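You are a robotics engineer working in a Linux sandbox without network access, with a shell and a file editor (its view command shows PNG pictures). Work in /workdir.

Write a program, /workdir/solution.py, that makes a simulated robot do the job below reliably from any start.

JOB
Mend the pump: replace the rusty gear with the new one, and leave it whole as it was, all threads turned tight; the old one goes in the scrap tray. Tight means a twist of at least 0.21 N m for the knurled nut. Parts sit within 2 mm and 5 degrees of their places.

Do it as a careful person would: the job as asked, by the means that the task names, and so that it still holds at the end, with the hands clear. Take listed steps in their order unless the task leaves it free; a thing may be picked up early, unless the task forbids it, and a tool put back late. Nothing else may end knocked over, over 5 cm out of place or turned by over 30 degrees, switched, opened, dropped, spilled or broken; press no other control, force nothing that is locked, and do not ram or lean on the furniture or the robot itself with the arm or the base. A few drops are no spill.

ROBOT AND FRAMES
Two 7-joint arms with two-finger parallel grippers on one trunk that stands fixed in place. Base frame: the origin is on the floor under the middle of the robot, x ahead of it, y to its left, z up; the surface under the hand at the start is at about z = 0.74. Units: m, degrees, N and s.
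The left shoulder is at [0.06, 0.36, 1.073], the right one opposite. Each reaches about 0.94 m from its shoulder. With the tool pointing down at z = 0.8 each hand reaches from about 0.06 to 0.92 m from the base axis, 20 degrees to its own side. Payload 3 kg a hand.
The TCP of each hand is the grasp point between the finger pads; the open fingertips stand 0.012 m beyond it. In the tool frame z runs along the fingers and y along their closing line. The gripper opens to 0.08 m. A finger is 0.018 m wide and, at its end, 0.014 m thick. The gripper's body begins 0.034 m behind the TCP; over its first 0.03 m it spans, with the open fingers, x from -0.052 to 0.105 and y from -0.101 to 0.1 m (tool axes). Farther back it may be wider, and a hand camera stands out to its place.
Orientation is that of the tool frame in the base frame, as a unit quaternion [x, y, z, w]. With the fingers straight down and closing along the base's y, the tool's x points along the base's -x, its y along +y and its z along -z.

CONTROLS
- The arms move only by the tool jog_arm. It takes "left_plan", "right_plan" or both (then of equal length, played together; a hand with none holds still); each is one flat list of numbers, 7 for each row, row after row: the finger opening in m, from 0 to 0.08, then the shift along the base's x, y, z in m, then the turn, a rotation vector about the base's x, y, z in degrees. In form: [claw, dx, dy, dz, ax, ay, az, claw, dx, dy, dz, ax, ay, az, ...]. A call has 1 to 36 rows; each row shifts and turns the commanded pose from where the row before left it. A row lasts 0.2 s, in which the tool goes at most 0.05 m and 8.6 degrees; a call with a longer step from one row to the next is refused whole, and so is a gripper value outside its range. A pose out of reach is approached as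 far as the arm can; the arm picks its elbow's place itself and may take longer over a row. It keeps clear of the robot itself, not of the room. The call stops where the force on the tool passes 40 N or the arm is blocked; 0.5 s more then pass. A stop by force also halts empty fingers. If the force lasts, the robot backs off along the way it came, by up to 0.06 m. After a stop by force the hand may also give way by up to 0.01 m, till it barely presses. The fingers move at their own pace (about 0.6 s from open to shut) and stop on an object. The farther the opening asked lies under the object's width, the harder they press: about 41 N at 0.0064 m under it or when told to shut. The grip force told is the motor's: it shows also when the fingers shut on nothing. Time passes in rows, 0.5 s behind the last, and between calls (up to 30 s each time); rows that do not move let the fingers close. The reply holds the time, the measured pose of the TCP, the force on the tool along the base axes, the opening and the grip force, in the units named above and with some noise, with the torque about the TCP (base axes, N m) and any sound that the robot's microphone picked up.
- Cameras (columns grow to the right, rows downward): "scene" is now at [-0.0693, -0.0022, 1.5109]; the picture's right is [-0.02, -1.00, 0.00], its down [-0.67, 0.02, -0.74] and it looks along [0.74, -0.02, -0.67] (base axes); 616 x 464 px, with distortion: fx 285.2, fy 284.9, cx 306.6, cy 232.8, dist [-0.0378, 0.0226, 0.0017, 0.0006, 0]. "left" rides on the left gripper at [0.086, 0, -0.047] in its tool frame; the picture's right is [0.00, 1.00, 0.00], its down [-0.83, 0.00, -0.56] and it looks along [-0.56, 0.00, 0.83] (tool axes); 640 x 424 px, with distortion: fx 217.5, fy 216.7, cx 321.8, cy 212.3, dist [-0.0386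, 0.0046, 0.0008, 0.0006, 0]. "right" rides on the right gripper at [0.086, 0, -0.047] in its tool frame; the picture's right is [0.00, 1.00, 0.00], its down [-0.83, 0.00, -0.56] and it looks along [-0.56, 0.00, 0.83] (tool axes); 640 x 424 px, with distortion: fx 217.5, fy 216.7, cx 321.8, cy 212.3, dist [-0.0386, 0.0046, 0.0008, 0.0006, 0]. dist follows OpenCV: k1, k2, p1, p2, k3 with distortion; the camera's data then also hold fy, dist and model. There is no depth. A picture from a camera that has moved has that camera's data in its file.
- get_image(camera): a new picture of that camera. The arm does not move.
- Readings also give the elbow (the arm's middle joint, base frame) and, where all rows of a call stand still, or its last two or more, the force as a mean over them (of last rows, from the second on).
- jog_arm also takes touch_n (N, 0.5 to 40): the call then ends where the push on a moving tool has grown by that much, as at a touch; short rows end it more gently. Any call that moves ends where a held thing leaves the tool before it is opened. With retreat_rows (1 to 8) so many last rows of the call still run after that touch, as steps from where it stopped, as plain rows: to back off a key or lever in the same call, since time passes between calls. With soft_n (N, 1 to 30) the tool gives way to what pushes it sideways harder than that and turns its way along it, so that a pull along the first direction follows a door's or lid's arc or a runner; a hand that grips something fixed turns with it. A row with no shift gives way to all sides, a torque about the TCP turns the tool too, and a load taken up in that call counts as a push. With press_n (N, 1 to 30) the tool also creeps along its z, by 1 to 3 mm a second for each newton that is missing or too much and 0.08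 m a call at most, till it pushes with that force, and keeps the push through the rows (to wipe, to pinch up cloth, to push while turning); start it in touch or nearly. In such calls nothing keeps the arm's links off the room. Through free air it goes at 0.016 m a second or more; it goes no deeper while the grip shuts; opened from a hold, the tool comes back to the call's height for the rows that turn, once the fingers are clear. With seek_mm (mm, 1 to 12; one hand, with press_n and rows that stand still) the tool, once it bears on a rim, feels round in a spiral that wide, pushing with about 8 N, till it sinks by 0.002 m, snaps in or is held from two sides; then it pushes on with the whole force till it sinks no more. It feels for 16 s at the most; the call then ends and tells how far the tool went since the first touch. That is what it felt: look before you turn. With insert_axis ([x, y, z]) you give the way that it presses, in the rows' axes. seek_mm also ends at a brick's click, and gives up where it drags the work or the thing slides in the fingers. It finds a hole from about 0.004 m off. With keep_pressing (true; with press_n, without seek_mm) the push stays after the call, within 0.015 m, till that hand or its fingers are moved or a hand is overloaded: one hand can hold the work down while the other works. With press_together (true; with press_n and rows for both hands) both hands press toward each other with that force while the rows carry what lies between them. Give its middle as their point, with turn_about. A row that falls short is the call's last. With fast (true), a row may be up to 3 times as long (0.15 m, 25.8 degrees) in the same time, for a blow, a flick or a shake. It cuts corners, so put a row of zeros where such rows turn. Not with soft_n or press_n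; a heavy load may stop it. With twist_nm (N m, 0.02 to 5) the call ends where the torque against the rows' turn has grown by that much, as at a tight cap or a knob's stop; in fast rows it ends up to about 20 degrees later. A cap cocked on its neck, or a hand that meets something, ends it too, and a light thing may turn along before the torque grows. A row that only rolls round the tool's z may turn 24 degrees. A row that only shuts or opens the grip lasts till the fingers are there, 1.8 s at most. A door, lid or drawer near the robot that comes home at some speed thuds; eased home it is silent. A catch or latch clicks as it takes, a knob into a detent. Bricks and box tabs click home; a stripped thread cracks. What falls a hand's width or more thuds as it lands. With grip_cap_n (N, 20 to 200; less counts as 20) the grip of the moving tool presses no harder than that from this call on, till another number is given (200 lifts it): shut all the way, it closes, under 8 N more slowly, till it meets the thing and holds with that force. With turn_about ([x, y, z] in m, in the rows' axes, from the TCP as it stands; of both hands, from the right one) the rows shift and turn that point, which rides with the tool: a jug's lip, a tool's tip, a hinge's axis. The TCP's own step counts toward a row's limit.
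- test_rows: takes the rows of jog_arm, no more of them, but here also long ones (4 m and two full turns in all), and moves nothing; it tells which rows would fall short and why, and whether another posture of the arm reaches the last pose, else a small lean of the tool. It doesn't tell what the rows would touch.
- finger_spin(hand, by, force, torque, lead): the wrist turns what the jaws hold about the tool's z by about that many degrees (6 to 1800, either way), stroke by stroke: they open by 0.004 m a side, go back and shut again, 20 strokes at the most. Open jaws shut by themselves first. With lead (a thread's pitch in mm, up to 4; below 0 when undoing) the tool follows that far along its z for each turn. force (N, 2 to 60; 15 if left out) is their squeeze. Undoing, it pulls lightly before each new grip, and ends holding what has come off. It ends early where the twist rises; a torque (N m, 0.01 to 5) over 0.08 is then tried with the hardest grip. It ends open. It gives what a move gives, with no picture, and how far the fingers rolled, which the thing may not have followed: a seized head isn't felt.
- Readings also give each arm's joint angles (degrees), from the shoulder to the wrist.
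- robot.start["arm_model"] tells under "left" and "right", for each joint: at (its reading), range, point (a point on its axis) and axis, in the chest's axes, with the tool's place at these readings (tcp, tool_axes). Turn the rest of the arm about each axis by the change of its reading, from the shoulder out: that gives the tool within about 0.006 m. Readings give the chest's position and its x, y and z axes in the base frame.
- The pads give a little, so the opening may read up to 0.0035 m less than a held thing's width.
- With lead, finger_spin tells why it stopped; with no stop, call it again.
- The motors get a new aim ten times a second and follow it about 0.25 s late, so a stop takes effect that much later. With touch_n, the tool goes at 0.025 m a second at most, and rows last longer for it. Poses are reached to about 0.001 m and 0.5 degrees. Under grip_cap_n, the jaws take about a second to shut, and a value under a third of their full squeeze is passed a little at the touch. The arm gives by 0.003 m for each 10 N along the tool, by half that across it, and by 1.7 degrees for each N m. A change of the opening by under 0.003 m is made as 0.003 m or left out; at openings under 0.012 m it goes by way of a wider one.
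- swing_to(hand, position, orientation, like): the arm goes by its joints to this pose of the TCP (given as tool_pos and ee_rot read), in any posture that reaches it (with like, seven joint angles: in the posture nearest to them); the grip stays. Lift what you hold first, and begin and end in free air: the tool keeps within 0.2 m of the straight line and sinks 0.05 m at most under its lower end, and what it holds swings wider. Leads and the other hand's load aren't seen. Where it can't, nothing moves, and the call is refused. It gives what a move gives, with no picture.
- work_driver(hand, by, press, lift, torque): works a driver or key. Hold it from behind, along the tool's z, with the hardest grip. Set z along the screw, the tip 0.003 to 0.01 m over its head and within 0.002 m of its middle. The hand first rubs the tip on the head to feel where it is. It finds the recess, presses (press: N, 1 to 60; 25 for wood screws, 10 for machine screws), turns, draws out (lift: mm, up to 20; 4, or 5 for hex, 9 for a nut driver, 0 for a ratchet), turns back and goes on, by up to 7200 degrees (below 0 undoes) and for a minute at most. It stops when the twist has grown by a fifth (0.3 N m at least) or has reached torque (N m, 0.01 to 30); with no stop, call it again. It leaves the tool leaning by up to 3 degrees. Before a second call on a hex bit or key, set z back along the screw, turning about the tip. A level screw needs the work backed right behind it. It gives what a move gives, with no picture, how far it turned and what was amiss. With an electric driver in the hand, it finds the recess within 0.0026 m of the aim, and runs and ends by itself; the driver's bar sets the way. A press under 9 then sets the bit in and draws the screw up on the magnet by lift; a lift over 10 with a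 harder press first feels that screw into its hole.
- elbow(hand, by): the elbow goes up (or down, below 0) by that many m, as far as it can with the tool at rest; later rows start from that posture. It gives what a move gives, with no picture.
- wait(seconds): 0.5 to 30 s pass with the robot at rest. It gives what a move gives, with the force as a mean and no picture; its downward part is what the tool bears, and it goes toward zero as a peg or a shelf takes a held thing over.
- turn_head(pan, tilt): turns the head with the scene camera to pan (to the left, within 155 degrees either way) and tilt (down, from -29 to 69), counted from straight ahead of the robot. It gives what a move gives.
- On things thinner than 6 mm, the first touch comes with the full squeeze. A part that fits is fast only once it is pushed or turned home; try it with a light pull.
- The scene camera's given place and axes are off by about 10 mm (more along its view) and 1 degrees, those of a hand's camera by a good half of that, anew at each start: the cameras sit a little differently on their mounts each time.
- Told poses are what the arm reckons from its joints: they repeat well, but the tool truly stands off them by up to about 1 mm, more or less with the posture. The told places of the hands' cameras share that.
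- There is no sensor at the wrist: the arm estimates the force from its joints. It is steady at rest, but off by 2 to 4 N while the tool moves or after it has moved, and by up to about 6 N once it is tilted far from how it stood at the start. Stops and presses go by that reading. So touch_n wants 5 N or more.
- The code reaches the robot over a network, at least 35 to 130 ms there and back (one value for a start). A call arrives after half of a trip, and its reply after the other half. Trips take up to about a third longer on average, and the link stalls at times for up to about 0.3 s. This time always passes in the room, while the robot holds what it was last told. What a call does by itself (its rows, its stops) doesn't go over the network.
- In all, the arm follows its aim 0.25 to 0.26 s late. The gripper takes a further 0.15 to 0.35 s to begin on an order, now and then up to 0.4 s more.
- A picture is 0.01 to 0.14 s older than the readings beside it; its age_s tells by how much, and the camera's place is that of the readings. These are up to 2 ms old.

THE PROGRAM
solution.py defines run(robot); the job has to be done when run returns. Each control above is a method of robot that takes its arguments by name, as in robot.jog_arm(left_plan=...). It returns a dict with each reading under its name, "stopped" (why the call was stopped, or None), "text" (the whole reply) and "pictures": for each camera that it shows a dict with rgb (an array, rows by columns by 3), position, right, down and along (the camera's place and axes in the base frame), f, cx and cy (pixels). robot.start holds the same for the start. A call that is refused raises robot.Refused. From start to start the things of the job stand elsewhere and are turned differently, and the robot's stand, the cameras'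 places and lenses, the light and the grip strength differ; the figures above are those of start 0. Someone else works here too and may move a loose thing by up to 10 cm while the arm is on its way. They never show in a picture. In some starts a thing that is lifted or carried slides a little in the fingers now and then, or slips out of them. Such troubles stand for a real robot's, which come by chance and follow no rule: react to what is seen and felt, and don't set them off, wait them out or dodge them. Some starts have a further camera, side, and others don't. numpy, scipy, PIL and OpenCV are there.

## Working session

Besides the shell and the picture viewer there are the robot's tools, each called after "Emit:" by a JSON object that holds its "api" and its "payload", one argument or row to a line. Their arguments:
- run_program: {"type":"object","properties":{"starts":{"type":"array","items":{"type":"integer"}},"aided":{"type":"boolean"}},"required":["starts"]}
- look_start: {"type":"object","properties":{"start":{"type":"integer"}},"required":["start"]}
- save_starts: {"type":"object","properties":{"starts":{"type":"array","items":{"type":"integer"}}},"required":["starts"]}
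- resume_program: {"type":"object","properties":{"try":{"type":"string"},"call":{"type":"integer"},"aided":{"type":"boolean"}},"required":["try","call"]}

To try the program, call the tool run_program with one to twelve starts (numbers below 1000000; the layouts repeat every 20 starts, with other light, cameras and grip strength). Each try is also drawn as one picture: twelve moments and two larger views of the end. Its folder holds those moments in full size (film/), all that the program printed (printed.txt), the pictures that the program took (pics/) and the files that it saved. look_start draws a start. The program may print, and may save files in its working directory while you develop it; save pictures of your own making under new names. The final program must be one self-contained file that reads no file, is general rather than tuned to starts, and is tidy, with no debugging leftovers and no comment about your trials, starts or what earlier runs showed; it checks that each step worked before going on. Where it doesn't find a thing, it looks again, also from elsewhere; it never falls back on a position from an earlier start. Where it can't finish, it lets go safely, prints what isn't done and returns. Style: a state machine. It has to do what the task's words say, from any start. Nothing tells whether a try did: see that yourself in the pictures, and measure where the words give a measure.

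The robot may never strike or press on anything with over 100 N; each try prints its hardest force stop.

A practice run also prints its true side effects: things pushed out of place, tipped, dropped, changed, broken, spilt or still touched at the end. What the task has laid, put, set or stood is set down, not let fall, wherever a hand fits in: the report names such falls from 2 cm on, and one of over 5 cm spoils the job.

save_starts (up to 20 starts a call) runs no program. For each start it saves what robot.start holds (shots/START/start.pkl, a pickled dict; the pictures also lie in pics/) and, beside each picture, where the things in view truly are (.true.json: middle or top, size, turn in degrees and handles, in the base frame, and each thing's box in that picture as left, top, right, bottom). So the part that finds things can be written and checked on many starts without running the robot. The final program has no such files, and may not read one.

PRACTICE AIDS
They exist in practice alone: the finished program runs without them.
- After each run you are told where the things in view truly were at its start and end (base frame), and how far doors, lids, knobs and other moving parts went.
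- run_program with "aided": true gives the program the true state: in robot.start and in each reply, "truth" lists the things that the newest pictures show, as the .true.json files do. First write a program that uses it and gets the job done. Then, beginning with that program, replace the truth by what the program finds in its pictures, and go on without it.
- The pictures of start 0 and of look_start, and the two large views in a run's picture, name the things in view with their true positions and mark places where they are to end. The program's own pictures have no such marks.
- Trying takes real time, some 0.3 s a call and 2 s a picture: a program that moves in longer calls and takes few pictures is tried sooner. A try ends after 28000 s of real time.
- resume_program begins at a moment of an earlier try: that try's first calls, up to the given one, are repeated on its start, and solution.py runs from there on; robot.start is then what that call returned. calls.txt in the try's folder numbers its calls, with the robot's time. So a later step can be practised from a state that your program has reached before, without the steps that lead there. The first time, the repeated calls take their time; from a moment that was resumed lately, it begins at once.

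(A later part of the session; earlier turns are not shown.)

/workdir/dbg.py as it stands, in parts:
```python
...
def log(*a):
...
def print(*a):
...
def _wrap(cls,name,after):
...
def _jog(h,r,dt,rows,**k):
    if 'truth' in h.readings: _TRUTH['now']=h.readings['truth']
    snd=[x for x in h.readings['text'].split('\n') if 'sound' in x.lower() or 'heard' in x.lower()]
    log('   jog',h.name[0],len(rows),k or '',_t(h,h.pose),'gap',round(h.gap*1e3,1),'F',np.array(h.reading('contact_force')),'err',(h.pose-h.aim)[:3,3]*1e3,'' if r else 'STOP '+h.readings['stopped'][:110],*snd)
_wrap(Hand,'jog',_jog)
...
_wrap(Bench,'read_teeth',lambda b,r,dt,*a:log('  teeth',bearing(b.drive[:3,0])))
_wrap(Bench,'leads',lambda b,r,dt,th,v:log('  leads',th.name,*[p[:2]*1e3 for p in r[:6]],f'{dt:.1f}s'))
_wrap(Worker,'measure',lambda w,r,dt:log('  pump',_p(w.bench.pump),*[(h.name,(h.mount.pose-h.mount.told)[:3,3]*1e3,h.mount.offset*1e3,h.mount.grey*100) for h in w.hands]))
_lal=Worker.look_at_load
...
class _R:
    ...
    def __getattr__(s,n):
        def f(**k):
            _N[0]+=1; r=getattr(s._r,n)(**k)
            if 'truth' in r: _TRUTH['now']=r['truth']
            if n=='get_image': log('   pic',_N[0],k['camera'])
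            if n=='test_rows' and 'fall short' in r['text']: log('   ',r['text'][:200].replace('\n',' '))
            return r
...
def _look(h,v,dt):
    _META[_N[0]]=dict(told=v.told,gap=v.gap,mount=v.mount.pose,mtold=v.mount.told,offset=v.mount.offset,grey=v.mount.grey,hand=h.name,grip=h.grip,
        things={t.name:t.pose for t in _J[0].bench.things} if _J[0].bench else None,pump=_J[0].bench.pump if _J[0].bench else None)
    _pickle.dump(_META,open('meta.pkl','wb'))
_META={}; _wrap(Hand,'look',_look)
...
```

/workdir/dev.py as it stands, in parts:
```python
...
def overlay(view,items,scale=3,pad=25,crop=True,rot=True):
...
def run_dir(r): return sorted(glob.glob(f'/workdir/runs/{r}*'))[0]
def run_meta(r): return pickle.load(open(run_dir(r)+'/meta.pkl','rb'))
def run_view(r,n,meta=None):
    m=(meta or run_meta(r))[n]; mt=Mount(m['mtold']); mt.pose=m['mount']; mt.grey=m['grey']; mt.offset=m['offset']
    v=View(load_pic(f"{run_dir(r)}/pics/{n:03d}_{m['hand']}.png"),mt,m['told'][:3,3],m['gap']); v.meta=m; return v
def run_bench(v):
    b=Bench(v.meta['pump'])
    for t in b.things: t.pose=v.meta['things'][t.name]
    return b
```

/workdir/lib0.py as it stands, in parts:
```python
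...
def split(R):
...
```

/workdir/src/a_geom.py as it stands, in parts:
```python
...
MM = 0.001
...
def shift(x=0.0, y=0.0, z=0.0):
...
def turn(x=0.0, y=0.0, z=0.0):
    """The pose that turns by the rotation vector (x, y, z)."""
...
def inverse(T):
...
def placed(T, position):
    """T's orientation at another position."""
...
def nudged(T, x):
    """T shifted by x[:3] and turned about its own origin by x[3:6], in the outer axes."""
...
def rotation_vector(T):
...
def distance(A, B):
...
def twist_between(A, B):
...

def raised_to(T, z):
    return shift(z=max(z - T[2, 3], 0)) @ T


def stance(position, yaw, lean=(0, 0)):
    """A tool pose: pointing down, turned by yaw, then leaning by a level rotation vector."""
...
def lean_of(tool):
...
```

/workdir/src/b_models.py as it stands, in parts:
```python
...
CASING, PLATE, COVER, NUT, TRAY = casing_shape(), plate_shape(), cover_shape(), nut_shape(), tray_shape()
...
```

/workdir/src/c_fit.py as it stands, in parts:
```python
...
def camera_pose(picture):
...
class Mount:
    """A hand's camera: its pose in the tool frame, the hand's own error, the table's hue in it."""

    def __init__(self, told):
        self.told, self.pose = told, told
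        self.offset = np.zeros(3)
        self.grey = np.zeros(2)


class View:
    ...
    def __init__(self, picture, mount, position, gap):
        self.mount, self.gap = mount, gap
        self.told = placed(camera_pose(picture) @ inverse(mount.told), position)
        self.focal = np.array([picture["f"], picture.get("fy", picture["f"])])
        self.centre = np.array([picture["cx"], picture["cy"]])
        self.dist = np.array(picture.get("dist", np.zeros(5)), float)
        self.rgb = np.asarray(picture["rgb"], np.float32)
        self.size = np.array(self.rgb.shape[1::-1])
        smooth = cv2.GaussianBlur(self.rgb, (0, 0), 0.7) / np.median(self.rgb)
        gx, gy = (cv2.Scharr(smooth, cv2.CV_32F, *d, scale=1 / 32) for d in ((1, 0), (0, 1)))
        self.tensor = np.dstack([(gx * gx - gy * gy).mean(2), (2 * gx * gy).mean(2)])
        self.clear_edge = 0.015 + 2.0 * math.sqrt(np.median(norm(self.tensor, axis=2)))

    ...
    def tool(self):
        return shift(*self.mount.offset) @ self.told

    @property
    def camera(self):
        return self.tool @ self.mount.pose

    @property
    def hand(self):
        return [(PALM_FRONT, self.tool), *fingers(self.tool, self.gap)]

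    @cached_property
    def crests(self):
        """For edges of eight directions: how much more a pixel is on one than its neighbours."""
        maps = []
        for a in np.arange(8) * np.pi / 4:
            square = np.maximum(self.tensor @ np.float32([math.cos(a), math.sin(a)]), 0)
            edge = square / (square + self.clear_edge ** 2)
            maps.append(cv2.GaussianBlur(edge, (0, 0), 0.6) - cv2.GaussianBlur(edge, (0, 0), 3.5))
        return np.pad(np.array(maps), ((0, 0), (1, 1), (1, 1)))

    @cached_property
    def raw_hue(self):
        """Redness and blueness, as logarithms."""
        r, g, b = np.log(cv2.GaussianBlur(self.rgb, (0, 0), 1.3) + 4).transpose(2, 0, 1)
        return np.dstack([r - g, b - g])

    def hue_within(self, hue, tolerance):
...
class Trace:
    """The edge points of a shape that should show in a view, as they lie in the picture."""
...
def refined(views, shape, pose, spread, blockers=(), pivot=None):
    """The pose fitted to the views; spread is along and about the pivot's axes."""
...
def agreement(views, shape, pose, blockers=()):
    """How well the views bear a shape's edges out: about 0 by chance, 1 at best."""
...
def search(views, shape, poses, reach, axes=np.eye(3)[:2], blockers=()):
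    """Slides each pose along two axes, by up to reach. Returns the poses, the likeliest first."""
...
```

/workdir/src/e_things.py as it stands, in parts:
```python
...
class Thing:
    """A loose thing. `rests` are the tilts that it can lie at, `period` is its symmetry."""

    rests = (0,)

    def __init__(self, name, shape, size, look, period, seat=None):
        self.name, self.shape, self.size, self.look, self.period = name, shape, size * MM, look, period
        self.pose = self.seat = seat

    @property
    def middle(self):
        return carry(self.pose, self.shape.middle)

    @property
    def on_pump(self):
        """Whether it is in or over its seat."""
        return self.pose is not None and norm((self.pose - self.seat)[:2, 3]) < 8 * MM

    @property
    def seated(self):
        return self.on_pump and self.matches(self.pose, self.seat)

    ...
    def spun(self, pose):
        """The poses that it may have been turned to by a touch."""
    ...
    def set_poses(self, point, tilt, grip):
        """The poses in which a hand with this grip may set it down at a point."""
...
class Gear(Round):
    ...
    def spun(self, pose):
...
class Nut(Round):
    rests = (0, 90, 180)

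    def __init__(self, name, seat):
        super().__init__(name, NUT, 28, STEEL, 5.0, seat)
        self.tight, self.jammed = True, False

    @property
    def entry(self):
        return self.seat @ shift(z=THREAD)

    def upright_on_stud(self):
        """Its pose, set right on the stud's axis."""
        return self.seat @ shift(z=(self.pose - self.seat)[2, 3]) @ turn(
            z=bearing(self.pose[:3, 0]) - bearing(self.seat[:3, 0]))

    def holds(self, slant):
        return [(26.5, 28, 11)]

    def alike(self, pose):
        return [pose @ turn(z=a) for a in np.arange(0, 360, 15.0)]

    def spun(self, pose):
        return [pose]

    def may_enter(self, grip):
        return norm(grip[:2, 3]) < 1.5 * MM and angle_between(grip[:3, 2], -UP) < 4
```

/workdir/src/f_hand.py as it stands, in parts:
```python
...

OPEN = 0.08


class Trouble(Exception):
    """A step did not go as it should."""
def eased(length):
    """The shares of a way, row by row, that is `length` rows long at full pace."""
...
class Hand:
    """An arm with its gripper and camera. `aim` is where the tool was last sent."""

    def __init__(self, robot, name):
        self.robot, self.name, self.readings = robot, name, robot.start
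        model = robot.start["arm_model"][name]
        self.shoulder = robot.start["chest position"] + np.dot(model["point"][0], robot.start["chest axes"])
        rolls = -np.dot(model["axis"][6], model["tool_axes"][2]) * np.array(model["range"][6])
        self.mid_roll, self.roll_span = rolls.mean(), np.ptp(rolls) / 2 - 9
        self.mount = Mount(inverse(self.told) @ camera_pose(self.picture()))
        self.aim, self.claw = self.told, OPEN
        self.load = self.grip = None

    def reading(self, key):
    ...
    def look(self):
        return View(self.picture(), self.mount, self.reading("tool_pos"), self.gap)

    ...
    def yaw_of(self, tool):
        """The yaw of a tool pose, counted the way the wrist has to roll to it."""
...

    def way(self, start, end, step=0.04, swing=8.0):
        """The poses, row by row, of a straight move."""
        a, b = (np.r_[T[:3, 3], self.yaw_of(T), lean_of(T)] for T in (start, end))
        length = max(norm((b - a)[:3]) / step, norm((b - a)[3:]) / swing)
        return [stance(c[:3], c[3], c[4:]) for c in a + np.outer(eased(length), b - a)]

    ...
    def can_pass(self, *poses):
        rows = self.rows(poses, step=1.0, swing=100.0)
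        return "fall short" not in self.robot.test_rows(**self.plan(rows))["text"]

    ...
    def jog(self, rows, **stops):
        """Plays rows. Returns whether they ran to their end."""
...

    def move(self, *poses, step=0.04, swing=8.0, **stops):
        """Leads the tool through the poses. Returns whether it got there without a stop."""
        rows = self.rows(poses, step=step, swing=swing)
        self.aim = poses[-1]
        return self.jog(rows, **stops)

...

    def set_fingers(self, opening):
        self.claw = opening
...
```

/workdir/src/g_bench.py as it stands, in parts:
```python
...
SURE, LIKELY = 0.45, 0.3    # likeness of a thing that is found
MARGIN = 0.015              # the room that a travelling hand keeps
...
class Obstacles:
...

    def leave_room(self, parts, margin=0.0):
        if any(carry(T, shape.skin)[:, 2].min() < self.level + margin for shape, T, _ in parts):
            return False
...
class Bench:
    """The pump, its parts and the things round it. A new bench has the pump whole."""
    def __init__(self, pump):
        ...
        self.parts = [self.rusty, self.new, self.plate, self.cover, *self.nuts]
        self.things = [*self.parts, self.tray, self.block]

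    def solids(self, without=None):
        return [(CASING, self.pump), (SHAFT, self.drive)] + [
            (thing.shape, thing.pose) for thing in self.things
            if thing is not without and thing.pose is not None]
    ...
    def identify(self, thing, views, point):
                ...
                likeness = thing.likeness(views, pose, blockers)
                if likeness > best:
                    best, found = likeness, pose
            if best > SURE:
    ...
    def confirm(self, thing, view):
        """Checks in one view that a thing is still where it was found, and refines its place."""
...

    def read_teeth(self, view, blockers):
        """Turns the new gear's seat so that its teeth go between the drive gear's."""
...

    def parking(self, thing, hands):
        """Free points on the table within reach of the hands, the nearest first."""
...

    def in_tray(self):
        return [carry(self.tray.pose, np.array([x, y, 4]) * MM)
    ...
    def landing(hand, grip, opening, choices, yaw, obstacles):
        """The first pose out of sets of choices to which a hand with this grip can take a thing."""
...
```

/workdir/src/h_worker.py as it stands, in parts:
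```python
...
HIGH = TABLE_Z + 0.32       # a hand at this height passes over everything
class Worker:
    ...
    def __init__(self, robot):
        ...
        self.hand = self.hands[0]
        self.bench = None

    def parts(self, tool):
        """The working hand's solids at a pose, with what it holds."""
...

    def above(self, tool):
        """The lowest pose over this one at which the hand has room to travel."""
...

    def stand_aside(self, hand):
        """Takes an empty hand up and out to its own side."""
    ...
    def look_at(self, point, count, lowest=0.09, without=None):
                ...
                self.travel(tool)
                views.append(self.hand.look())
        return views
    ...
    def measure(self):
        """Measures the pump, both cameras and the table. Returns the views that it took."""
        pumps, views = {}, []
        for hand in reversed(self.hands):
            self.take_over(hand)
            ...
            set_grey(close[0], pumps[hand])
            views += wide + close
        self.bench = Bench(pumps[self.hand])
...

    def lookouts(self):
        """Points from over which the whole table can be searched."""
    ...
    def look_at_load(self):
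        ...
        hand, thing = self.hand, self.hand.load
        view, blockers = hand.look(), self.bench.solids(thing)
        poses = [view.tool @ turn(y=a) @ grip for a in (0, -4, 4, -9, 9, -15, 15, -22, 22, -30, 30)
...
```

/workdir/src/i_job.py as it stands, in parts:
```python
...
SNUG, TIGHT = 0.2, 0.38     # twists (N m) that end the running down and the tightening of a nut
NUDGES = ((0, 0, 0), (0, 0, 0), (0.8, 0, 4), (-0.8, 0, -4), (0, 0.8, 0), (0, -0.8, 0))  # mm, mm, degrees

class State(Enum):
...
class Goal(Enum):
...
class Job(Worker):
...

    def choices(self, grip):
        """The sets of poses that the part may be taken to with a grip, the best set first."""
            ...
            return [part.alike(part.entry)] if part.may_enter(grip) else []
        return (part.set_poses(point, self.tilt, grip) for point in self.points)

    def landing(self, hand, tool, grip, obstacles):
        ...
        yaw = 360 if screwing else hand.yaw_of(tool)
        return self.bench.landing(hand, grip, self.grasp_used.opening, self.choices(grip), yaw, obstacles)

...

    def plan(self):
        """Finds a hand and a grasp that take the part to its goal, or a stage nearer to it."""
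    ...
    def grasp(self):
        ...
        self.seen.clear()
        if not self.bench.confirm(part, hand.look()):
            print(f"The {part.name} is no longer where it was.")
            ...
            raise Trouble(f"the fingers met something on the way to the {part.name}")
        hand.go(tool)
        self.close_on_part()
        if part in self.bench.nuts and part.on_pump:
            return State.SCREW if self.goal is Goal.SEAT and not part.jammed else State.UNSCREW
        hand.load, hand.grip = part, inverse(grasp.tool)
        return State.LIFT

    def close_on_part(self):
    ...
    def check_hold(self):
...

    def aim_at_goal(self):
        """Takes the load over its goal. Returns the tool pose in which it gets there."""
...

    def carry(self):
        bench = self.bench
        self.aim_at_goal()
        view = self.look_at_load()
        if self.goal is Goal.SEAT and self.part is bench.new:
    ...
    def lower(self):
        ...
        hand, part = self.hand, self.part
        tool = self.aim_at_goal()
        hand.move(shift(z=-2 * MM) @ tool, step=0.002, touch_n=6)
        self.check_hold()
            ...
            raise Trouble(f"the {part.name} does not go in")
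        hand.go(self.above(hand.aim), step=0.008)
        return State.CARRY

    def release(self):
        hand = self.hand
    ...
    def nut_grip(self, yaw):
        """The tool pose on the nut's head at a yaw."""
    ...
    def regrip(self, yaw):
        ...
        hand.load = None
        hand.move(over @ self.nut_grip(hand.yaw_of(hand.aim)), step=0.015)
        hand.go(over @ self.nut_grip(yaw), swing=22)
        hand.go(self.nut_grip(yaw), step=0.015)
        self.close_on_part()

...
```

```bash
cd /workdir && python3 - <<'E'
s=open('dev.py').read()
s=s.replace('''def run_meta(r): return pickle.load(open(run_dir(r)+'/meta.pkl','rb'))''','''def run_meta(r):
    """Looks by their picture's number."""
    m=pickle.load(open(run_dir(r)+'/meta.pkl','rb'))
    if r.startswith('014'):
        nums=sorted(int(os.path.basename(f).split('_')[0]) for f in glob.glob(run_dir(r)+'/pics/*.png'))
        nums=[n for n in nums if n>2]
        m=dict(zip(nums,[m[k] for k in sorted(m)]))
    return m''')
open('dev.py','w').write(s)
s=open('dbg.py').read()
s=s.replace("_N[0]+=1; r=","_N[0]+=n!='test_rows'; r=")
open('dbg.py','w').write(s)
E
cat t_anchor.py; python3 -c "
from dev import *
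m=run_meta('014'); print(len(m), list(m)[:60]); print(len(glob.glob(run_dir('014')+'/pics/*.png')))"; grep -c . runs/014_start2/calls.txt; cut -d' ' -f4 runs/014_start2/calls.txt | sort | uniq -c; grep -c can_pass runs/014_start2/log.txt
```

```text
from dev import *
np.set_printoptions(precision=1,suppress=True,linewidth=190)
M=run_meta('014'); print(len(M), sorted(glob.glob('runs/014*/pics/*.png'))[3:8])
for n in M:
    if n<38 or n>490: continue
    v=run_view('014',n,M); b=run_bench(v); d=norm(v.camera[:3,3]-b.pump[:3,3])
    if v.meta['grip'] is not None: pass
    bl=b.solids()[1:]; t=time.time()
    P=refined([v],CASING,b.pump,[.001]*3+[.01]*3,bl); tr=Trace(v,CASING,P,[*v.hand,*bl])
    print(n,f'd {d*1e3:.0f} yaw {bearing(-v.tool[:3,0]):.0f}',(b.pump-P)[:3,3]*1e3,f'{agreement([v],CASING,P,bl):.2f} {tr.weights.sum():.0f}',end=' | ' if list(M).index(n)%2 else '\n')
135 [3, 4, 8, 13, 18, 23, 30, 34, 38, 40, 44, 48, 51, 56, 61, 149, 154, 159, 163, 168, 172, 177, 248, 252, 257, 260, 263, 266, 269, 276, 282, 289, 293, 298, 301, 305, 319, 323, 326, 330, 333, 335, 340, 351, 356, 362, 364, 366, 368, 373, 390, 393, 396, 409, 412, 416, 422, 428, 432, 437]
140
645
    137 get_image
    499 jog_arm
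      9 test_rows
9
```

```bash
cd /workdir && python3 - <<'E'
s=open('dev.py').read()
s=s.replace("if r.startswith('014'):","if True:")
open('dev.py','w').write(s)
s=open('dbg.py').read()
s=s.replace("_N[0]+=n!='test_rows'; r=","_N[0]+=1; r=")
open('dbg.py','w').write(s)
E
sed -i 's/if n<38 or n>490/if n<13 or n>490/' t_anchor.py; python3 t_anchor.py
```

```text
135 ['runs/014_start2/pics/001_right.png', 'runs/014_start2/pics/002_left.png', 'runs/014_start2/pics/003_right.png', 'runs/014_start2/pics/004_left.png', 'runs/014_start2/pics/008_left.png']
13 d 233 yaw -7 [-0.6  0.8  0.3] 0.31 1036 | 18 d 221 yaw 148 [-1.7  1.1 -0.1] 0.35 980
23 d 228 yaw -161 [-1.7  0.2  0.8] 0.31 1113 | 30 d 386 yaw 5 [ 0.2  0.3 -0. ] 0.40 834
34 d 229 yaw 18 [-1.3  0.6  0.8] 0.34 1053 | 38 d 217 yaw -162 [-2.1  0.4  1.2] 0.47 1050
40 d 225 yaw 146 [-2.   0.9  1.6] 0.60 916 | 44 d 269 yaw 180 [-1.   0.4 -0.2] 0.61 622
48 d 344 yaw 77 [-0.8  0.1 -0.4] 0.58 772 | 51 d 240 yaw -158 [-0.1 -0.4  0.2] 0.52 1134
56 d 226 yaw 100 [ 0.3 -0.4  0.5] 0.77 478 | 61 d 185 yaw 105 [0.3 0.2 0.2] 0.76 256
149 d 149 yaw -150 [ 0.5  0.6 -1. ] 0.11 668 | 154 d 139 yaw -150 [ 0.6  0.5 -1.1] 0.06 481
159 d 191 yaw -150 [ 0.6  0.7 -0.3] 0.40 679 | 163 d 190 yaw 107 [0.3 0.8 0.1] 0.60 782
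168 d 236 yaw -167 [-0.2  0.1  0.4] 0.53 1181 | 172 d 267 yaw 90 [-0.4 -0.3  0. ] 0.62 882
177 d 234 yaw 90 [-0.4 -0.1  0.1] 0.61 967 | 248 d 129 yaw -180 [0.4 0.6 0.3] 0.09 548
252 d 110 yaw -180 [ 0.4  0.5 -0.4] 0.10 356 | 257 d 180 yaw -161 [ 0.   0.5 -0.1] 0.31 64
260 d 250 yaw 96 [ 0.   0.4 -0.3] 0.59 1229 | 263 d 206 yaw -162 [ 0.2 -0.1  0.2] 0.55 1121
266 d 219 yaw 95 [ 0.2 -0.2  0.2] 0.70 908 | 269 d 174 yaw 90 [ 0.4 -0.4 -0.1] 0.65 769
276 d 181 yaw 90 [0.2 0.4 0.2] 0.10 42 | 282 d 176 yaw 90 [0. 0. 0.] 0.00 0
289 d 275 yaw -141 [ 1.1  0.4 -0.3] 0.38 860 | 293 d 199 yaw 116 [0. 0. 0.] 0.00 0
298 d 186 yaw -162 [ 0.6 -0.3  0.2] 0.52 1277 | 301 d 200 yaw 95 [-0.  -0.5  0.3] 0.66 966
305 d 164 yaw 90 [ 0.4 -0.3  0.5] 0.60 947 | 319 d 264 yaw -172 [-0.2  0.3  0.4] 0.74 1007
323 d 325 yaw 85 [-0.4  0.1 -0.1] 0.76 663 | 326 d 215 yaw 174 [0. 0. 0.] 0.00 0
330 d 321 yaw 20 [ 0.   1.9 -0.6] 0.67 1277 | 333 d 213 yaw 16 [-0.3  0.7  0.5] 0.58 1838
335 d 197 yaw -164 [-0.1  0.7  0.8] 0.72 1941 | 340 d 190 yaw 135 [0.  0.5 0.8] 0.64 1863
351 d 219 yaw 60 [0. 0. 0.] 0.00 0 | 356 d 211 yaw 60 [0. 0. 0.] 0.00 0
362 d 350 yaw -145 [ 0.8 -0.1  0. ] 0.57 1252 | 364 d 261 yaw 138 [-0.1  0.3 -0.4] 0.72 471
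366 d 272 yaw 180 [-0.7  1.2  0.8] 0.69 667 | 368 d 347 yaw 77 [-0.5  1.2 -0.2] 0.67 1061
373 d 329 yaw 75 [-0.9  0.9 -0.4] 0.63 827 | 390 d 327 yaw -180 [-1.   0.3  0.9] 0.78 1307
393 d 392 yaw 77 [-1.1  0.7 -0. ] 0.66 930 | 396 d 328 yaw 75 [-0.9  0.7 -0.3] 0.64 837
409 d 223 yaw 66 [-0.4  0.8  0.6] 0.59 1707 | 412 d 172 yaw 66 [-0.2  0.7  0.2] 0.55 1638
416 d 222 yaw 66 [-0.4  0.7  0.5] 0.58 1631 | 422 d 171 yaw 65 [-0.1  0.7  0.3] 0.56 1640
428 d 409 yaw 60 [-1.1  0.8  0.2] 0.75 191 | 432 d 405 yaw 60 [-0.5  0.5  0.4] 0.67 168
437 d 362 yaw 169 [-1.1  0.8  0.9] 0.58 311 | 441 d 435 yaw 66 [-1.2  1.2  0. ] 0.61 845
445 d 418 yaw 60 [-0.9  1.   0. ] 0.78 325 | 455 d 223 yaw 65 [-0.3  0.7  0.5] 0.62 1706
459 d 158 yaw 64 [-0.1  0.7  0.3] 0.53 1556 | 467 d 199 yaw -164 [-0.2  0.9  0.8] 0.73 1949
469 d 221 yaw 93 [-0.3  0.6  0.4] 0.77 1615 | 471 d 218 yaw 172 [0. 0. 0.] 0.00 0
473 d 175 yaw -137 [ 0.4  0.8 -0.4] 0.54 171 | 476 d 202 yaw -164 [0. 0. 0.] 0.00 0
479 d 287 yaw 93 [-0.1  1.9 -0.7] 0.61 1187 | 483 d 201 yaw -164 [0. 0. 0.] 0.00 0
485 d 287 yaw 93 [ 0.   2.  -0.3] 0.60 1205 | 490 d 201 yaw -164 [0. 0. 0.] 0.00 0
```

```bash
cd /workdir && cat > t_v.py <<'E'
from dev import *
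r=sys.argv[1]; M=run_meta(r); ims=[]
for n in map(int,sys.argv[2:]):
    v=run_view(r,n,M); b=run_bench(v); S=b.solids()
    im=overlay(v,[(s,T,[*v.hand,*[o for o in S if o[1] is not T]]) for s,T in S],scale=2,crop=False)
    cv2.putText(im,str(n),(8,30),0,1,(0,255,255),2); ims.append(im)
while len(ims)%2: ims.append(0*ims[0])
im=np.vstack([np.hstack(ims[i:i+2]) for i in range(0,len(ims),2)])
cv2.imwrite('/tmp/v.png',cv2.resize(im,None,fx=.75,fy=.75,interpolation=cv2.INTER_AREA))
E
python3 t_v.py 014 149 248 412 335
```

```text
(no output)
```

View /tmp/v.png

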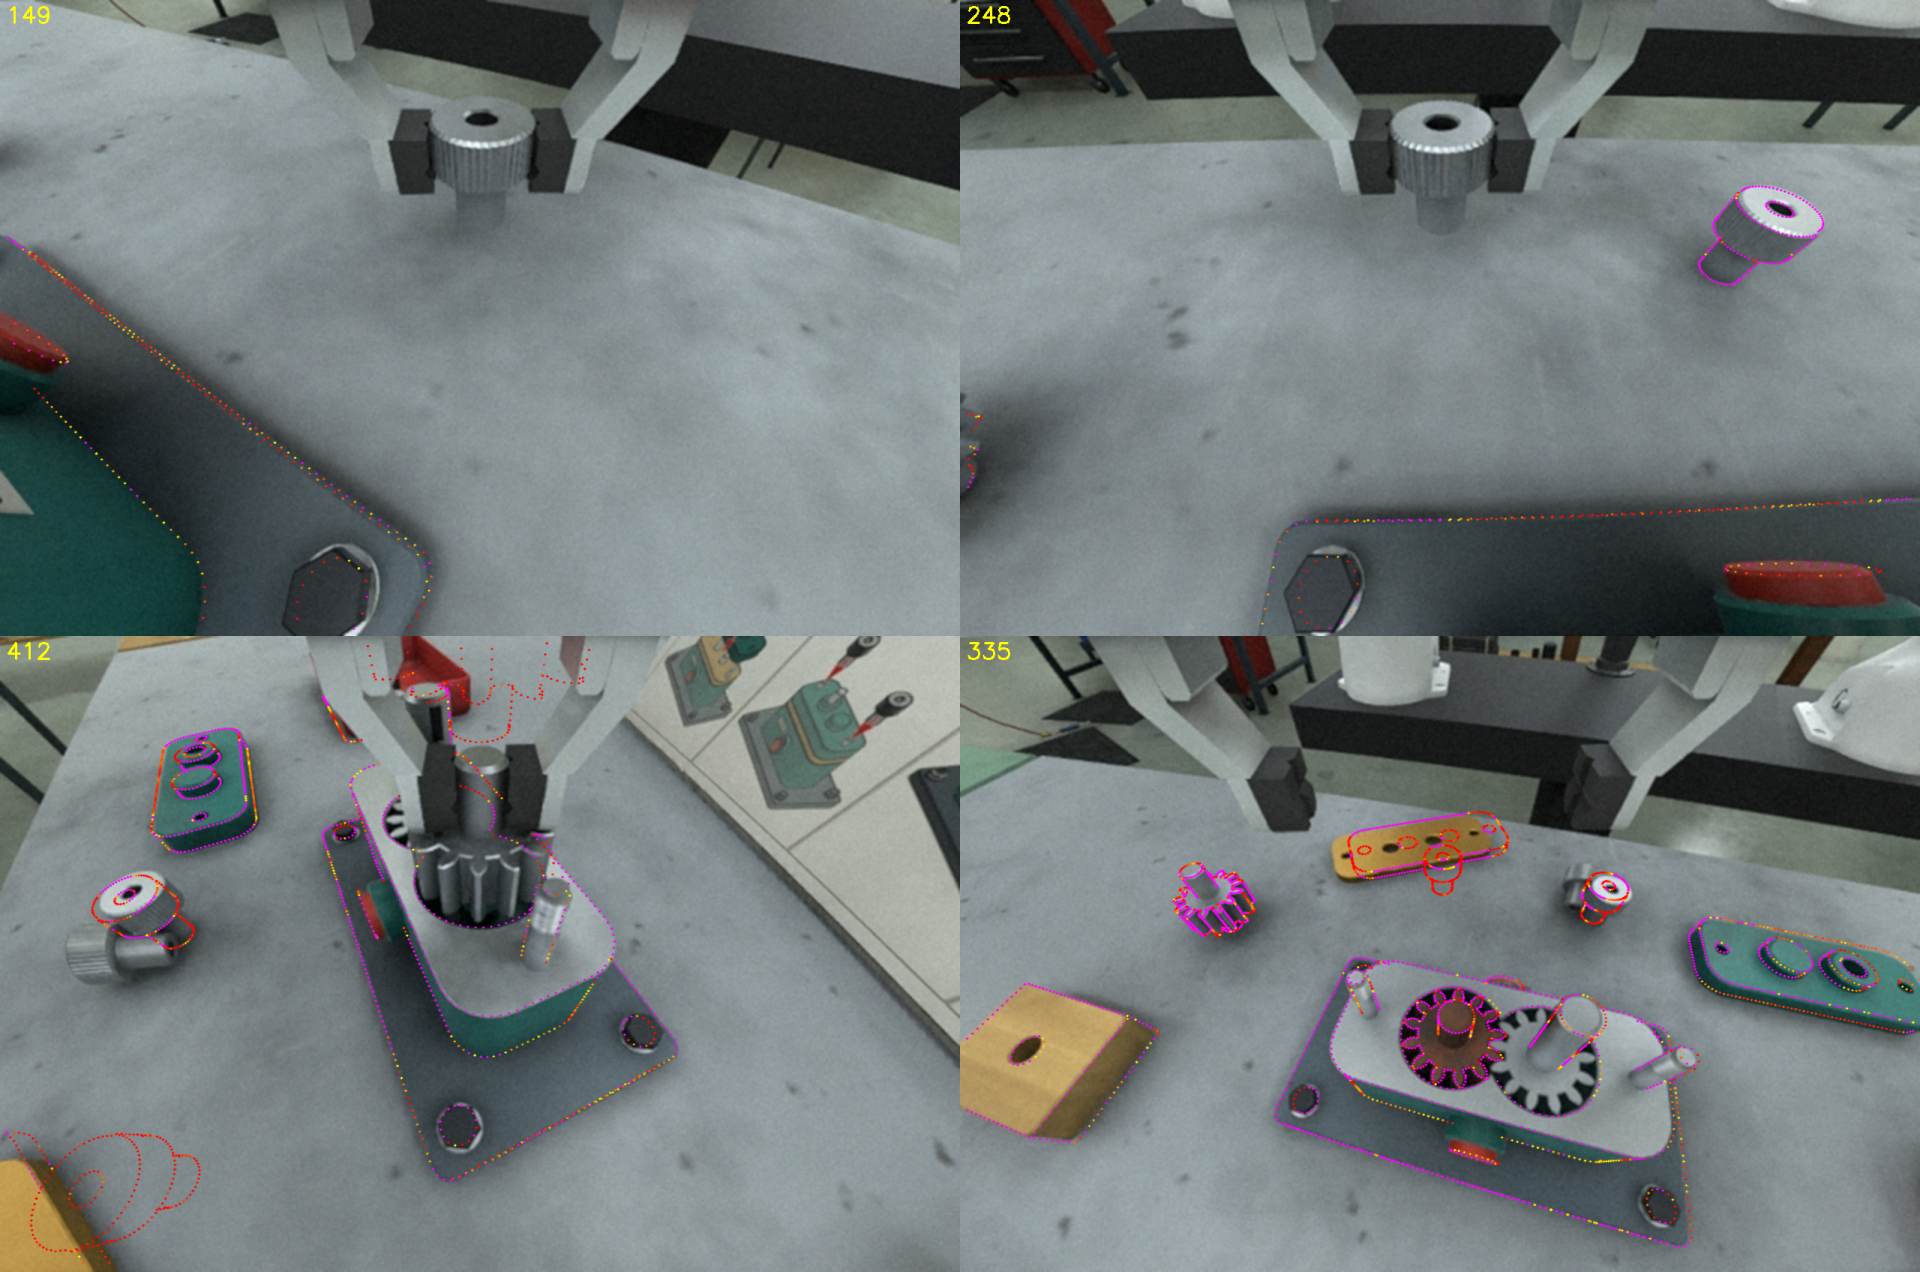

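```bash
cd /workdir && grep '  load ' runs/014_start2/log.txt | sed 's/ ([0-9.,-]*)//; s/target-miss.*//' | cut -c1-190; grep '  pump' runs/014_start2/log.txt
```

```text
 238.7   load shaft-side nut grip change [ 0.  -0.1 -1.1] [ 0.2 -0.2  0.1] tilt 0.1 yaw -166.1 0.65/0.65@0  | truth-est [ 0.5 -0.8  0.5] tilt 0 yaw 11.0 
 245.7   load shaft-side nut grip change [-0.5 -0.1  0.2] [ 0.2 -0.1  0.1] tilt 0.3 yaw -166.5 0.49/0.49@0  | truth-est [ 0.6 -0.7  0.4] tilt 0 yaw 10.0 
 403.2   load far nut grip change [ 0.3 -0.1 -0.1] [ 0.2 -0.3 -0.1] tilt 0.0 yaw -179.9 0.73/0.73@0  | truth-est [ 0.  -0.7  0.1] tilt 0 yaw -3.0 
 408.9   load far nut grip change [ 0.7  0.1 -0.3] [0.1 0.  0.1] tilt 0.1 yaw 180.0 0.55/0.55@0  | truth-est [ 0.5 -0.3 -0. ] tilt 0 yaw -3.0 
 449.2   load cover grip change [-0.4  0.1 -0.3] [-0.  -0.7  0.3] tilt 0.5 yaw 90.1 0.58/0.58@0  | truth-est [ 1.2 -0.8  0.1] tilt 0 yaw -90.0 
 456.5   load cover grip change [ 0.1  0.1 -0.1] [-0.1 -0.2 -0.1] tilt 0.5 yaw 89.6 0.55/0.55@1  | truth-est [ 0.6 -1.   0.4] tilt 0 yaw -90.0 
 576.1   load rusty gear grip change [-1.3  0.1 -0.6] [-0.1 -1.8 -0.1] tilt 1.8 yaw -165.3 0.49/0.49@2  | truth-est [-0.  -0.5 -0.3] tilt 0 yaw -165.0 
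 585.6   load rusty gear grip change [ 0.2 -0.  -0.1] [-0.  -0.2 -0.1] tilt 0.1 yaw -165.6 0.45/0.45@0  | truth-est [ 0.   0.1 -0.1] tilt 2 yaw -165.0 
 669.3   load new gear grip change [ 0.8  0.3 -1.5] [-0.2 -2.1 -0.4] tilt 2.0 yaw 21.0 0.48/0.48@2  | truth-est [ 0.5  1.2 -0.7] tilt 1 yaw 77.0 
 679.3   load new gear grip change [-0.2  0.1  0.4] [-0.1  0.4 -0.2] tilt 0.5 yaw 20.8 0.41/0.41@0  | truth-est [ 0.2  0.6 -0.4] tilt 2 yaw 76.0 
 685.8   load new gear grip change [ 0.2 -0.1 -0.3] [ 0.1 -0.2 -0.1] tilt 0.5 yaw 20.9 0.51/0.51@1  | truth-est [ 0.3  0.9 -0.7] tilt 2 yaw 76.0 
 698.0   load new gear grip change [0. 0. 0.] [0. 0. 0.] tilt 0.5 yaw 20.9 0.11/0.11@1  | truth-est [  0.3   0.9 -60.7] tilt 2 yaw 76.0 
 708.9   load new gear grip change [-0.3  0.  -0.1] [ 0.  -0.6 -0.5] tilt 0.4 yaw 15.4 0.52/0.52@0  | truth-est [ 0.3  1.4 -1.2] tilt 2 yaw 71.0 
 715.2   load new gear grip change [-0.  -0.  -0.1] [ 0.  -0.1 -0.2] tilt 0.3 yaw 16.0 0.50/0.50@0  | truth-est [ 0.1  1.4 -0.9] tilt 3 yaw 71.0 
 751.2   load new gear grip change [ 0.1  0.3 -0. ] [-0.2 -0.3 -0.2] tilt 0.2 yaw 20.7 0.47/0.47@0  | truth-est [ 0.1  0.1 -0.3] tilt 1 yaw 76.0 
 763.9   load new gear grip change [-0.3 -0.  -0.5] [-0.  -1.1  0.1] tilt 1.0 yaw 20.0 0.67/0.67@1  | truth-est [-0.1  0.8 -0.6] tilt 1 yaw 76.0 
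  63.6   pump (630.0,-99.4,740.1) tilt 0.0 yaw 89.8 ('right', array([3. , 3. , 1.4]), array([0., 0., 0.]), array([-7.2,  1.9], dtype=float32)) ('left', array([ 3.9, -7.4, -1.4]), array([0.2, 0.5, 0.8]), array([-5.5, -0.2], dtype=float32))
```

```bash
cd /workdir && python3 --version && cp -r src src_v1 && python3 - <<'E'
import re
def sub(f,a,b,n=1):
    s=open('src/'+f).read(); assert a in s,(f,a); open('src/'+f,'w').write(s.replace(a,b,n))
def cut(f,a,b,new):
    s=open('src/'+f).read(); i=s.index(a); j=s.index(b,i) if b else len(s); open('src/'+f,'w').write(s[:i]+new+s[j:])

sub('a_geom.py','''def raised_to(T, z):
    return shift(z=max(z - T[2, 3], 0)) @ T
''','''def level_with(T, z):
    return shift(z=z - T[2, 3]) @ T


def raised_to(T, z):
    return level_with(T, max(z, T[2, 3]))
''')
sub('c_fit.py','''        self.told = placed(camera_pose(picture) @ inverse(mount.told), position)
''','''        self.tool = placed(camera_pose(picture) @ inverse(mount.told), position)
''')
sub('c_fit.py','''    @property
    def tool(self):
        return shift(*self.mount.offset) @ self.told

''','')
sub('c_fit.py','''its pose in the tool frame, the hand's own error, the table's hue in it.''','''its pose in the tool frame, and the table's hue in it.''')
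sub('c_fit.py','''        self.offset = np.zeros(3)
''','')

# hand
sub('f_hand.py','''    """An arm with its gripper and camera. `aim` is where the tool was last sent."""''','''    """An arm with its gripper and camera.

    `aim` is where the tool was last sent, `offset` how far it stands off the pose that it tells.
    """''')
sub('f_hand.py','''self.aim, self.claw = self.told, OPEN''','''self.aim, self.offset, self.claw = self.told, np.zeros(3), OPEN''')
sub('f_hand.py','''        return shift(*self.mount.offset) @ self.told
''','''        return shift(*self.offset) @ self.told

    def correct(self, error, views):
        """Takes note that the tool truly stands, and stood in the views, so much farther on."""
        self.offset, self.aim = self.offset + error, shift(*error) @ self.aim
        for view in views:
            view.tool = shift(*error) @ view.tool
''')
sub('f_hand.py','''self.mount, self.reading("tool_pos"), self.gap)''','''self.mount, self.pose[:3, 3], self.gap)''')
cut('f_hand.py','    def way(self','    def plan(self','''    def way(self, start, end, step=0.04, swing=SWING):
        """The poses, row by row, of a straight move."""
        a, b = (np.r_[T[:3, 3], self.yaw_of(T), lean_of(T)] for T in (start, end))
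        length = max(norm((b - a)[:3]) / step, norm((b - a)[3:]) / swing)
        return [stance(c[:3], c[3], c[4:]) for c in a + np.outer(eased(length), b - a)]

    def path(self, poses, **pace):
        """The poses, row by row, from the aim through these, with a rest at each."""
        return [pose for start, end in zip([self.aim, *poses], poses)
                for pose in (*self.way(start, end, **pace), end)]

    def rows(self, path):
        return [[self.claw, *(b - a)[:3, 3], *rotation_vector(b @ inverse(a))]
                for a, b in zip([self.aim, *path], path)]

''')
sub('f_hand.py','rows = self.rows(poses, step=1.0, swing=100.0)','rows = self.rows(self.path(poses, step=1.0, swing=100.0))')
sub('f_hand.py','OPEN = 0.08\n','OPEN = 0.08\nSWING = 7.2     # degrees a row\n')
cut('f_hand.py','    def move(self','    def set_fingers','''    def follow(self, path, **stops):
        rows, self.aim = self.rows(path), path[-1]
        return self.jog(rows, **stops)

    def move(self, *poses, step=0.04, swing=SWING, **stops):
        """Leads the tool through the poses. Returns whether it got there without a stop."""
        return self.follow(self.path(poses, step=step, swing=swing), **stops)

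    def go_along(self, path):
        """Follows a path through free air, and makes sure of being at its end."""
        end = path[-1]
        for _ in range(2):
            if not self.follow(path):
                raise Trouble(f"the {self.name} hand was stopped: {self.readings['stopped']}")
            if distance(self.pose, end) < 2.5 * MM and twist_between(self.pose, end) < 1.2:
                return
            self.aim = self.pose
            path = self.path([end], step=0.015)
        raise Trouble(f"the {self.name} hand does not get where it is sent")

    def go(self, *poses, **pace):
        self.go_along(self.path(poses, **pace))

    def settle(self):
        """Takes up the last bit by which the arm misses its aim."""
        for _ in range(4):
            miss = (self.pose - self.aim)[:3, 3]
            if norm(miss[:2]) < 0.4 * MM and abs(miss[2]) < 0.8 * MM:
                break
            self.jog([[self.claw, *-0.7 * miss, 0, 0, 0]])

''')

# things
sub('e_things.py','''    """A loose thing. `rests` are the tilts that it can lie at, `period` is its symmetry."""

    rests = (0,)
''','''    """A loose thing. `rests` are the tilts that it can lie at, `period` is its symmetry."""

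    rests = (0,)
    berth = None    # where it is best parked
''')
sub('e_things.py','rests = (0, 90, 180)','rests = (0, 73, 90, 180)')

# bench
sub('g_bench.py','''        self.things = [*self.parts, self.tray, self.block]
''','''        self.things = [*self.parts, self.tray, self.block]
        # Parked in a row in front of the pump, no part has to be carried over another.
        for part, y in zip((self.plate, self.cover, *self.nuts), (0.09, -0.09, -0.23, -0.3)):
            part.berth = pump[:3, 3] + (-0.145, y, 0)
''')
sub('g_bench.py','''    def leave_room(self, parts''','''    @cached_property
    def plan_view(self):
        return cKDTree(self.solid_points[:, :2])

    def room_at(self, points):
        """How far each of the points is from the solids, seen from above."""
        return self.plan_view.query(points[:, :2])[0]

    def leave_room(self, parts''')
cut('g_bench.py','    def parking(self','    def in_tray','''    def are_free(self, points, obstacles, radius=0.0):
        """Which of the points have bare table and no solid round them."""
        return ((self.table.room_at(points) > radius + 0.02)
                & (obstacles.room_at(points) > radius + 0.04))

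    def parking(self, thing, hands):
        """Free points on the table within reach of the hands, the best first."""
        points = self.table.cells[::3, ::3].reshape(-1, 3)
        for hand in hands:
            points = points[abs(norm((points - hand.shoulder)[:, :2], axis=1) - 0.54) < 0.19]
        points = points[self.are_free(points, self.obstacles(thing), thing.size / 2)]
        if thing is not self.new and self.new.pose is not None:
            points = points[norm(points - self.new.middle, axis=1) > thing.shape.radius + 0.09]
        best, chosen = thing.middle if thing.berth is None else thing.berth, []
        for point in points[np.argsort(norm(points - best, axis=1))]:
            if len(chosen) < 14 and all(norm(point - other) > 0.035 for other in chosen):
                chosen.append(point)
        return chosen

''')
sub('g_bench.py','''    def read_teeth(self''','''    def error_in(self, view):
        """How far the tool truly stood off its pose in a view, by where the casing shows."""
        if norm(view.camera[:3, 3] - self.pump[:3, 3]) < 0.26:
            blockers = self.solids()[1:]
            shown = refined([view], CASING, self.pump, [MM] * 3 + [0.01] * 3, blockers)
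            length = Trace(view, CASING, shown, [*view.hand, *blockers]).weights.sum()
            if length > 450 and agreement([view], CASING, shown, blockers) > SURE:
                return (self.pump - shown)[:3, 3]
        return np.zeros(3)

    def read_teeth(self''')
sub('g_bench.py','''                if likeness > best:
''','''                if likeness > best and carry(pose, thing.shape.skin)[:, 2].min() > self.table.z - 3 * MM:
''')

# worker
cut('h_worker.py','    def above(self','    def stand_aside','''    def above(self, tool, obstacles=None):
        """The lowest pose over this one at which the hand has room to travel."""
        obstacles = obstacles or self.bench.obstacles(self.hand.load)
        if obstacles.leave_room(self.parts(tool), MARGIN):
            return tool
        low, high = tool[2, 3], max(tool[2, 3], HIGH)
        while high - low > 2 * MM:
            z = (low + high) / 2
            roomy = obstacles.leave_room(self.parts(level_with(tool, z)), MARGIN)
            low, high = (low, z) if roomy else (z, high)
        return level_with(tool, high)

    def travel(self, target):
        """Takes the hand to a pose, over what is in the way. A load is carried low and slowly."""
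        hand, obstacles = self.hand, self.bench.obstacles(self.hand.load)
        step = 0.03 if hand.load is None else 0.018
        way = [hand.aim, *hand.way(hand.aim, target, step)]
        if hand.load is not None:
            way[1:-1] = [level_with(pose, obstacles.level) for pose in way[1:-1]]
        heights = np.array([self.above(pose, obstacles)[2, 3] for pose in way])
        rows = np.arange(len(way))
        heights = (heights - step * np.maximum(abs(rows - rows[:, None]) - 1, 0)).max(1)
        way = [level_with(pose, z) for pose, z in zip(way, heights)]
        hand.go_along([*hand.way(hand.aim, way[0], step), *way, *hand.way(way[-1], target, step), target])

    def look(self):
        """A view from where the working hand is. It sets the hand right by the pump, if that shows."""
        hand, view = self.hand, self.hand.look()
        if hand.load is not None:
            hand.load.pose = view.tool @ hand.grip
        if self.measured:
            hand.correct(self.bench.error_in(view), [view])
        return view

''')
sub('h_worker.py','''        self.bench = None
''','''        self.bench, self.measured = None, False
''')
sub('h_worker.py','views.append(self.hand.look())','views.append(self.look())')
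sub('h_worker.py','''        pumps, views = {}, []
''','''        pumps, views, self.measured = {}, {}, False
''')
cut('h_worker.py','            views += wide + close','    def lookouts','''            views[hand] = wide + close
        self.bench, self.measured = Bench(pumps[self.hand]), True
        for hand in self.hands:
            hand.correct((self.bench.pump - pumps[hand])[:3, 3], views[hand])
        return sum(views.values(), [])

''')
cut('h_worker.py','        view, blockers = hand.look()',None,'''        view, blockers = self.look(), self.bench.solids(thing)

        def fitted(grips, reach, tilt):
            poses, axes = [view.tool @ grip for grip in grips], view.tool[:3, (0, 2)].T
            pose = search([view], thing.shape, poses, reach, axes, blockers)[0][1]
            pose = refined([view], thing.shape, pose, [MM, 0.5 * MM, MM, 0.1, tilt, 2], blockers, view.tool)
            return thing.likeness([view], pose, blockers), pose

        likeness, pose = fitted([hand.grip], 0.002, 0.05)
        slid = [turn(y=a) @ grip for a in (0, -4, 4, -9, 9, -15, 15, -22, 22, -30, 30)
                for grip in thing.spun(hand.grip)]
        other_likeness, other = fitted(slid, 0.015, 4)
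        if other_likeness > likeness + 0.08:
            likeness, pose = other_likeness, other
        if likeness < LIKELY:
            raise Trouble(f"the {thing.name} does not show in the fingers")
        hand.grip, thing.pose = inverse(view.tool) @ pose, pose
        return view
''')

# job
sub('i_job.py','''    def choices(self, grip):''','''    def choices(self, grip, obstacles):''')
sub('i_job.py','''        return (part.set_poses(point, self.tilt, grip) for point in self.points)
''','''        return ([pose for pose in part.set_poses(point, self.tilt, grip)
                 if self.goal is Goal.TRAY
                 or self.bench.are_free(carry(pose, part.shape.skin[::3]), obstacles).all()]
                for point in self.points)
''')
sub('i_job.py','''        return self.bench.landing(hand, grip, self.grasp_used.opening, self.choices(grip), yaw, obstacles)''','''        choices = self.choices(grip, obstacles)
        return self.bench.landing(hand, grip, self.grasp_used.opening, choices, yaw, obstacles)''')
sub('i_job.py','confirm(part, hand.look())','confirm(part, self.look())')
sub('i_job.py','''        hand.go(tool)
        self.close_on_part()
''','''        hand.go(tool)
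        hand.settle()
        self.close_on_part()
''')
sub('i_job.py','''        hand.load, hand.grip = part, inverse(grasp.tool)
''','''        miss = (inverse(hand.pose) @ tool)[:3, 3]
        hand.load, hand.grip = part, shift(x=miss[0], z=miss[2]) @ inverse(grasp.tool)
''')
cut('i_job.py','    def aim_at_goal','    def carry(self','''    def tool_at_goal(self):
        """The tool pose in which the load gets to its goal, a little aside after a miss."""
        hand = self.hand
        self.target = self.landing(hand, hand.aim, hand.grip, self.bench.obstacles(self.part))
        if self.target is None:
            raise Trouble(f"the {self.part.name} cannot be put in {self.goal.value} as it is held")
        x, y, spin = NUDGES[self.misses]
        spin *= self.part is self.bench.new
        return nudged(self.target, np.array([x * MM, y * MM, 0, 0, 0, spin])) @ inverse(hand.grip)

''')
sub('i_job.py','''        self.aim_at_goal()
        view''','''        self.travel(self.above(self.tool_at_goal()))
        self.check_hold()
        view''')
sub('i_job.py','''        tool = self.aim_at_goal()
''','''        tool = self.tool_at_goal()
        over = level_with(tool, hand.aim[2, 3])
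        if distance(over, hand.aim) < 2.5 * MM and twist_between(over, hand.aim) < 9:
            hand.go(over)
        else:
            self.travel(self.above(tool))
        if self.goal is Goal.SEAT:
            hand.settle()
''')
sub('i_job.py','''        hand.go(self.above(hand.aim), step=0.008)
        return State.CARRY

    def release''','''        hand.go(shift(z=6 * MM) @ hand.aim, step=0.008)
        return State.LOWER

    def release''')
sub('i_job.py','''        hand.move(over @ self.nut_grip(hand.yaw_of(hand.aim)), step=0.015)
        hand.go(over @ self.nut_grip(yaw), swing=22)
        hand.go(self.nut_grip(yaw), step=0.015)
''','''        hand.go(over @ self.nut_grip(hand.yaw_of(hand.aim)), over @ self.nut_grip(yaw), self.nut_grip(yaw),
                step=0.015, swing=22)
        hand.settle()
''')
sub('i_job.py','NUDGES = ((0, 0, 0), (0, 0, 0), (0.8, 0, 4), (-0.8, 0, -4), (0, 0.8, 0), (0, -0.8, 0))  # mm, mm, degrees',
'''NUDGES = ((0, 0, 0), (0, 0, 0), (0, 0, 4), (0, 0, -4),      # mm, mm and degrees, try after try
          (0.7, 0, 0), (-0.7, 0, 0), (0, 0.7, 0), (0, -0.7, 0))''')

s=open('dbg.py').read()
s=s.replace("h.mount.offset*1e3","h.offset*1e3").replace("dict(told=v.told,","dict(told=v.tool,").replace("offset=v.mount.offset,","")
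s=s.replace("'err',(h.pose-h.aim)[:3,3]*1e3,","'err',(h.pose-h.aim)[:3,3]*1e3,'elb',round(h.reading('elbow')[2],2),")
s=s.replace("_wrap(Bench,'leads'","_wrap(Bench,'error_in',lambda b,r,dt,v:r.any() and log('   anchor',r*1e3))\n_wrap(Bench,'leads'")
s=s.replace("_pickle.dump(_META","_META[_N[0]]['truth']=_TRUTH.get('now'); _META[_N[0]]['load']=h.load and h.load.name\n    _pickle.dump(_META")
open('dbg.py','w').write(s)
s=open('dev.py').read()
s=s.replace("; mt.offset=m['offset']","").replace("m['told'][:3,3],m['gap']","m['told'][:3,3]+m.get('offset',0),m['gap']")
open('dev.py','w').write(s)
E
./build.sh dbg
```

```text
Python 3.13.15
1919 lines
```

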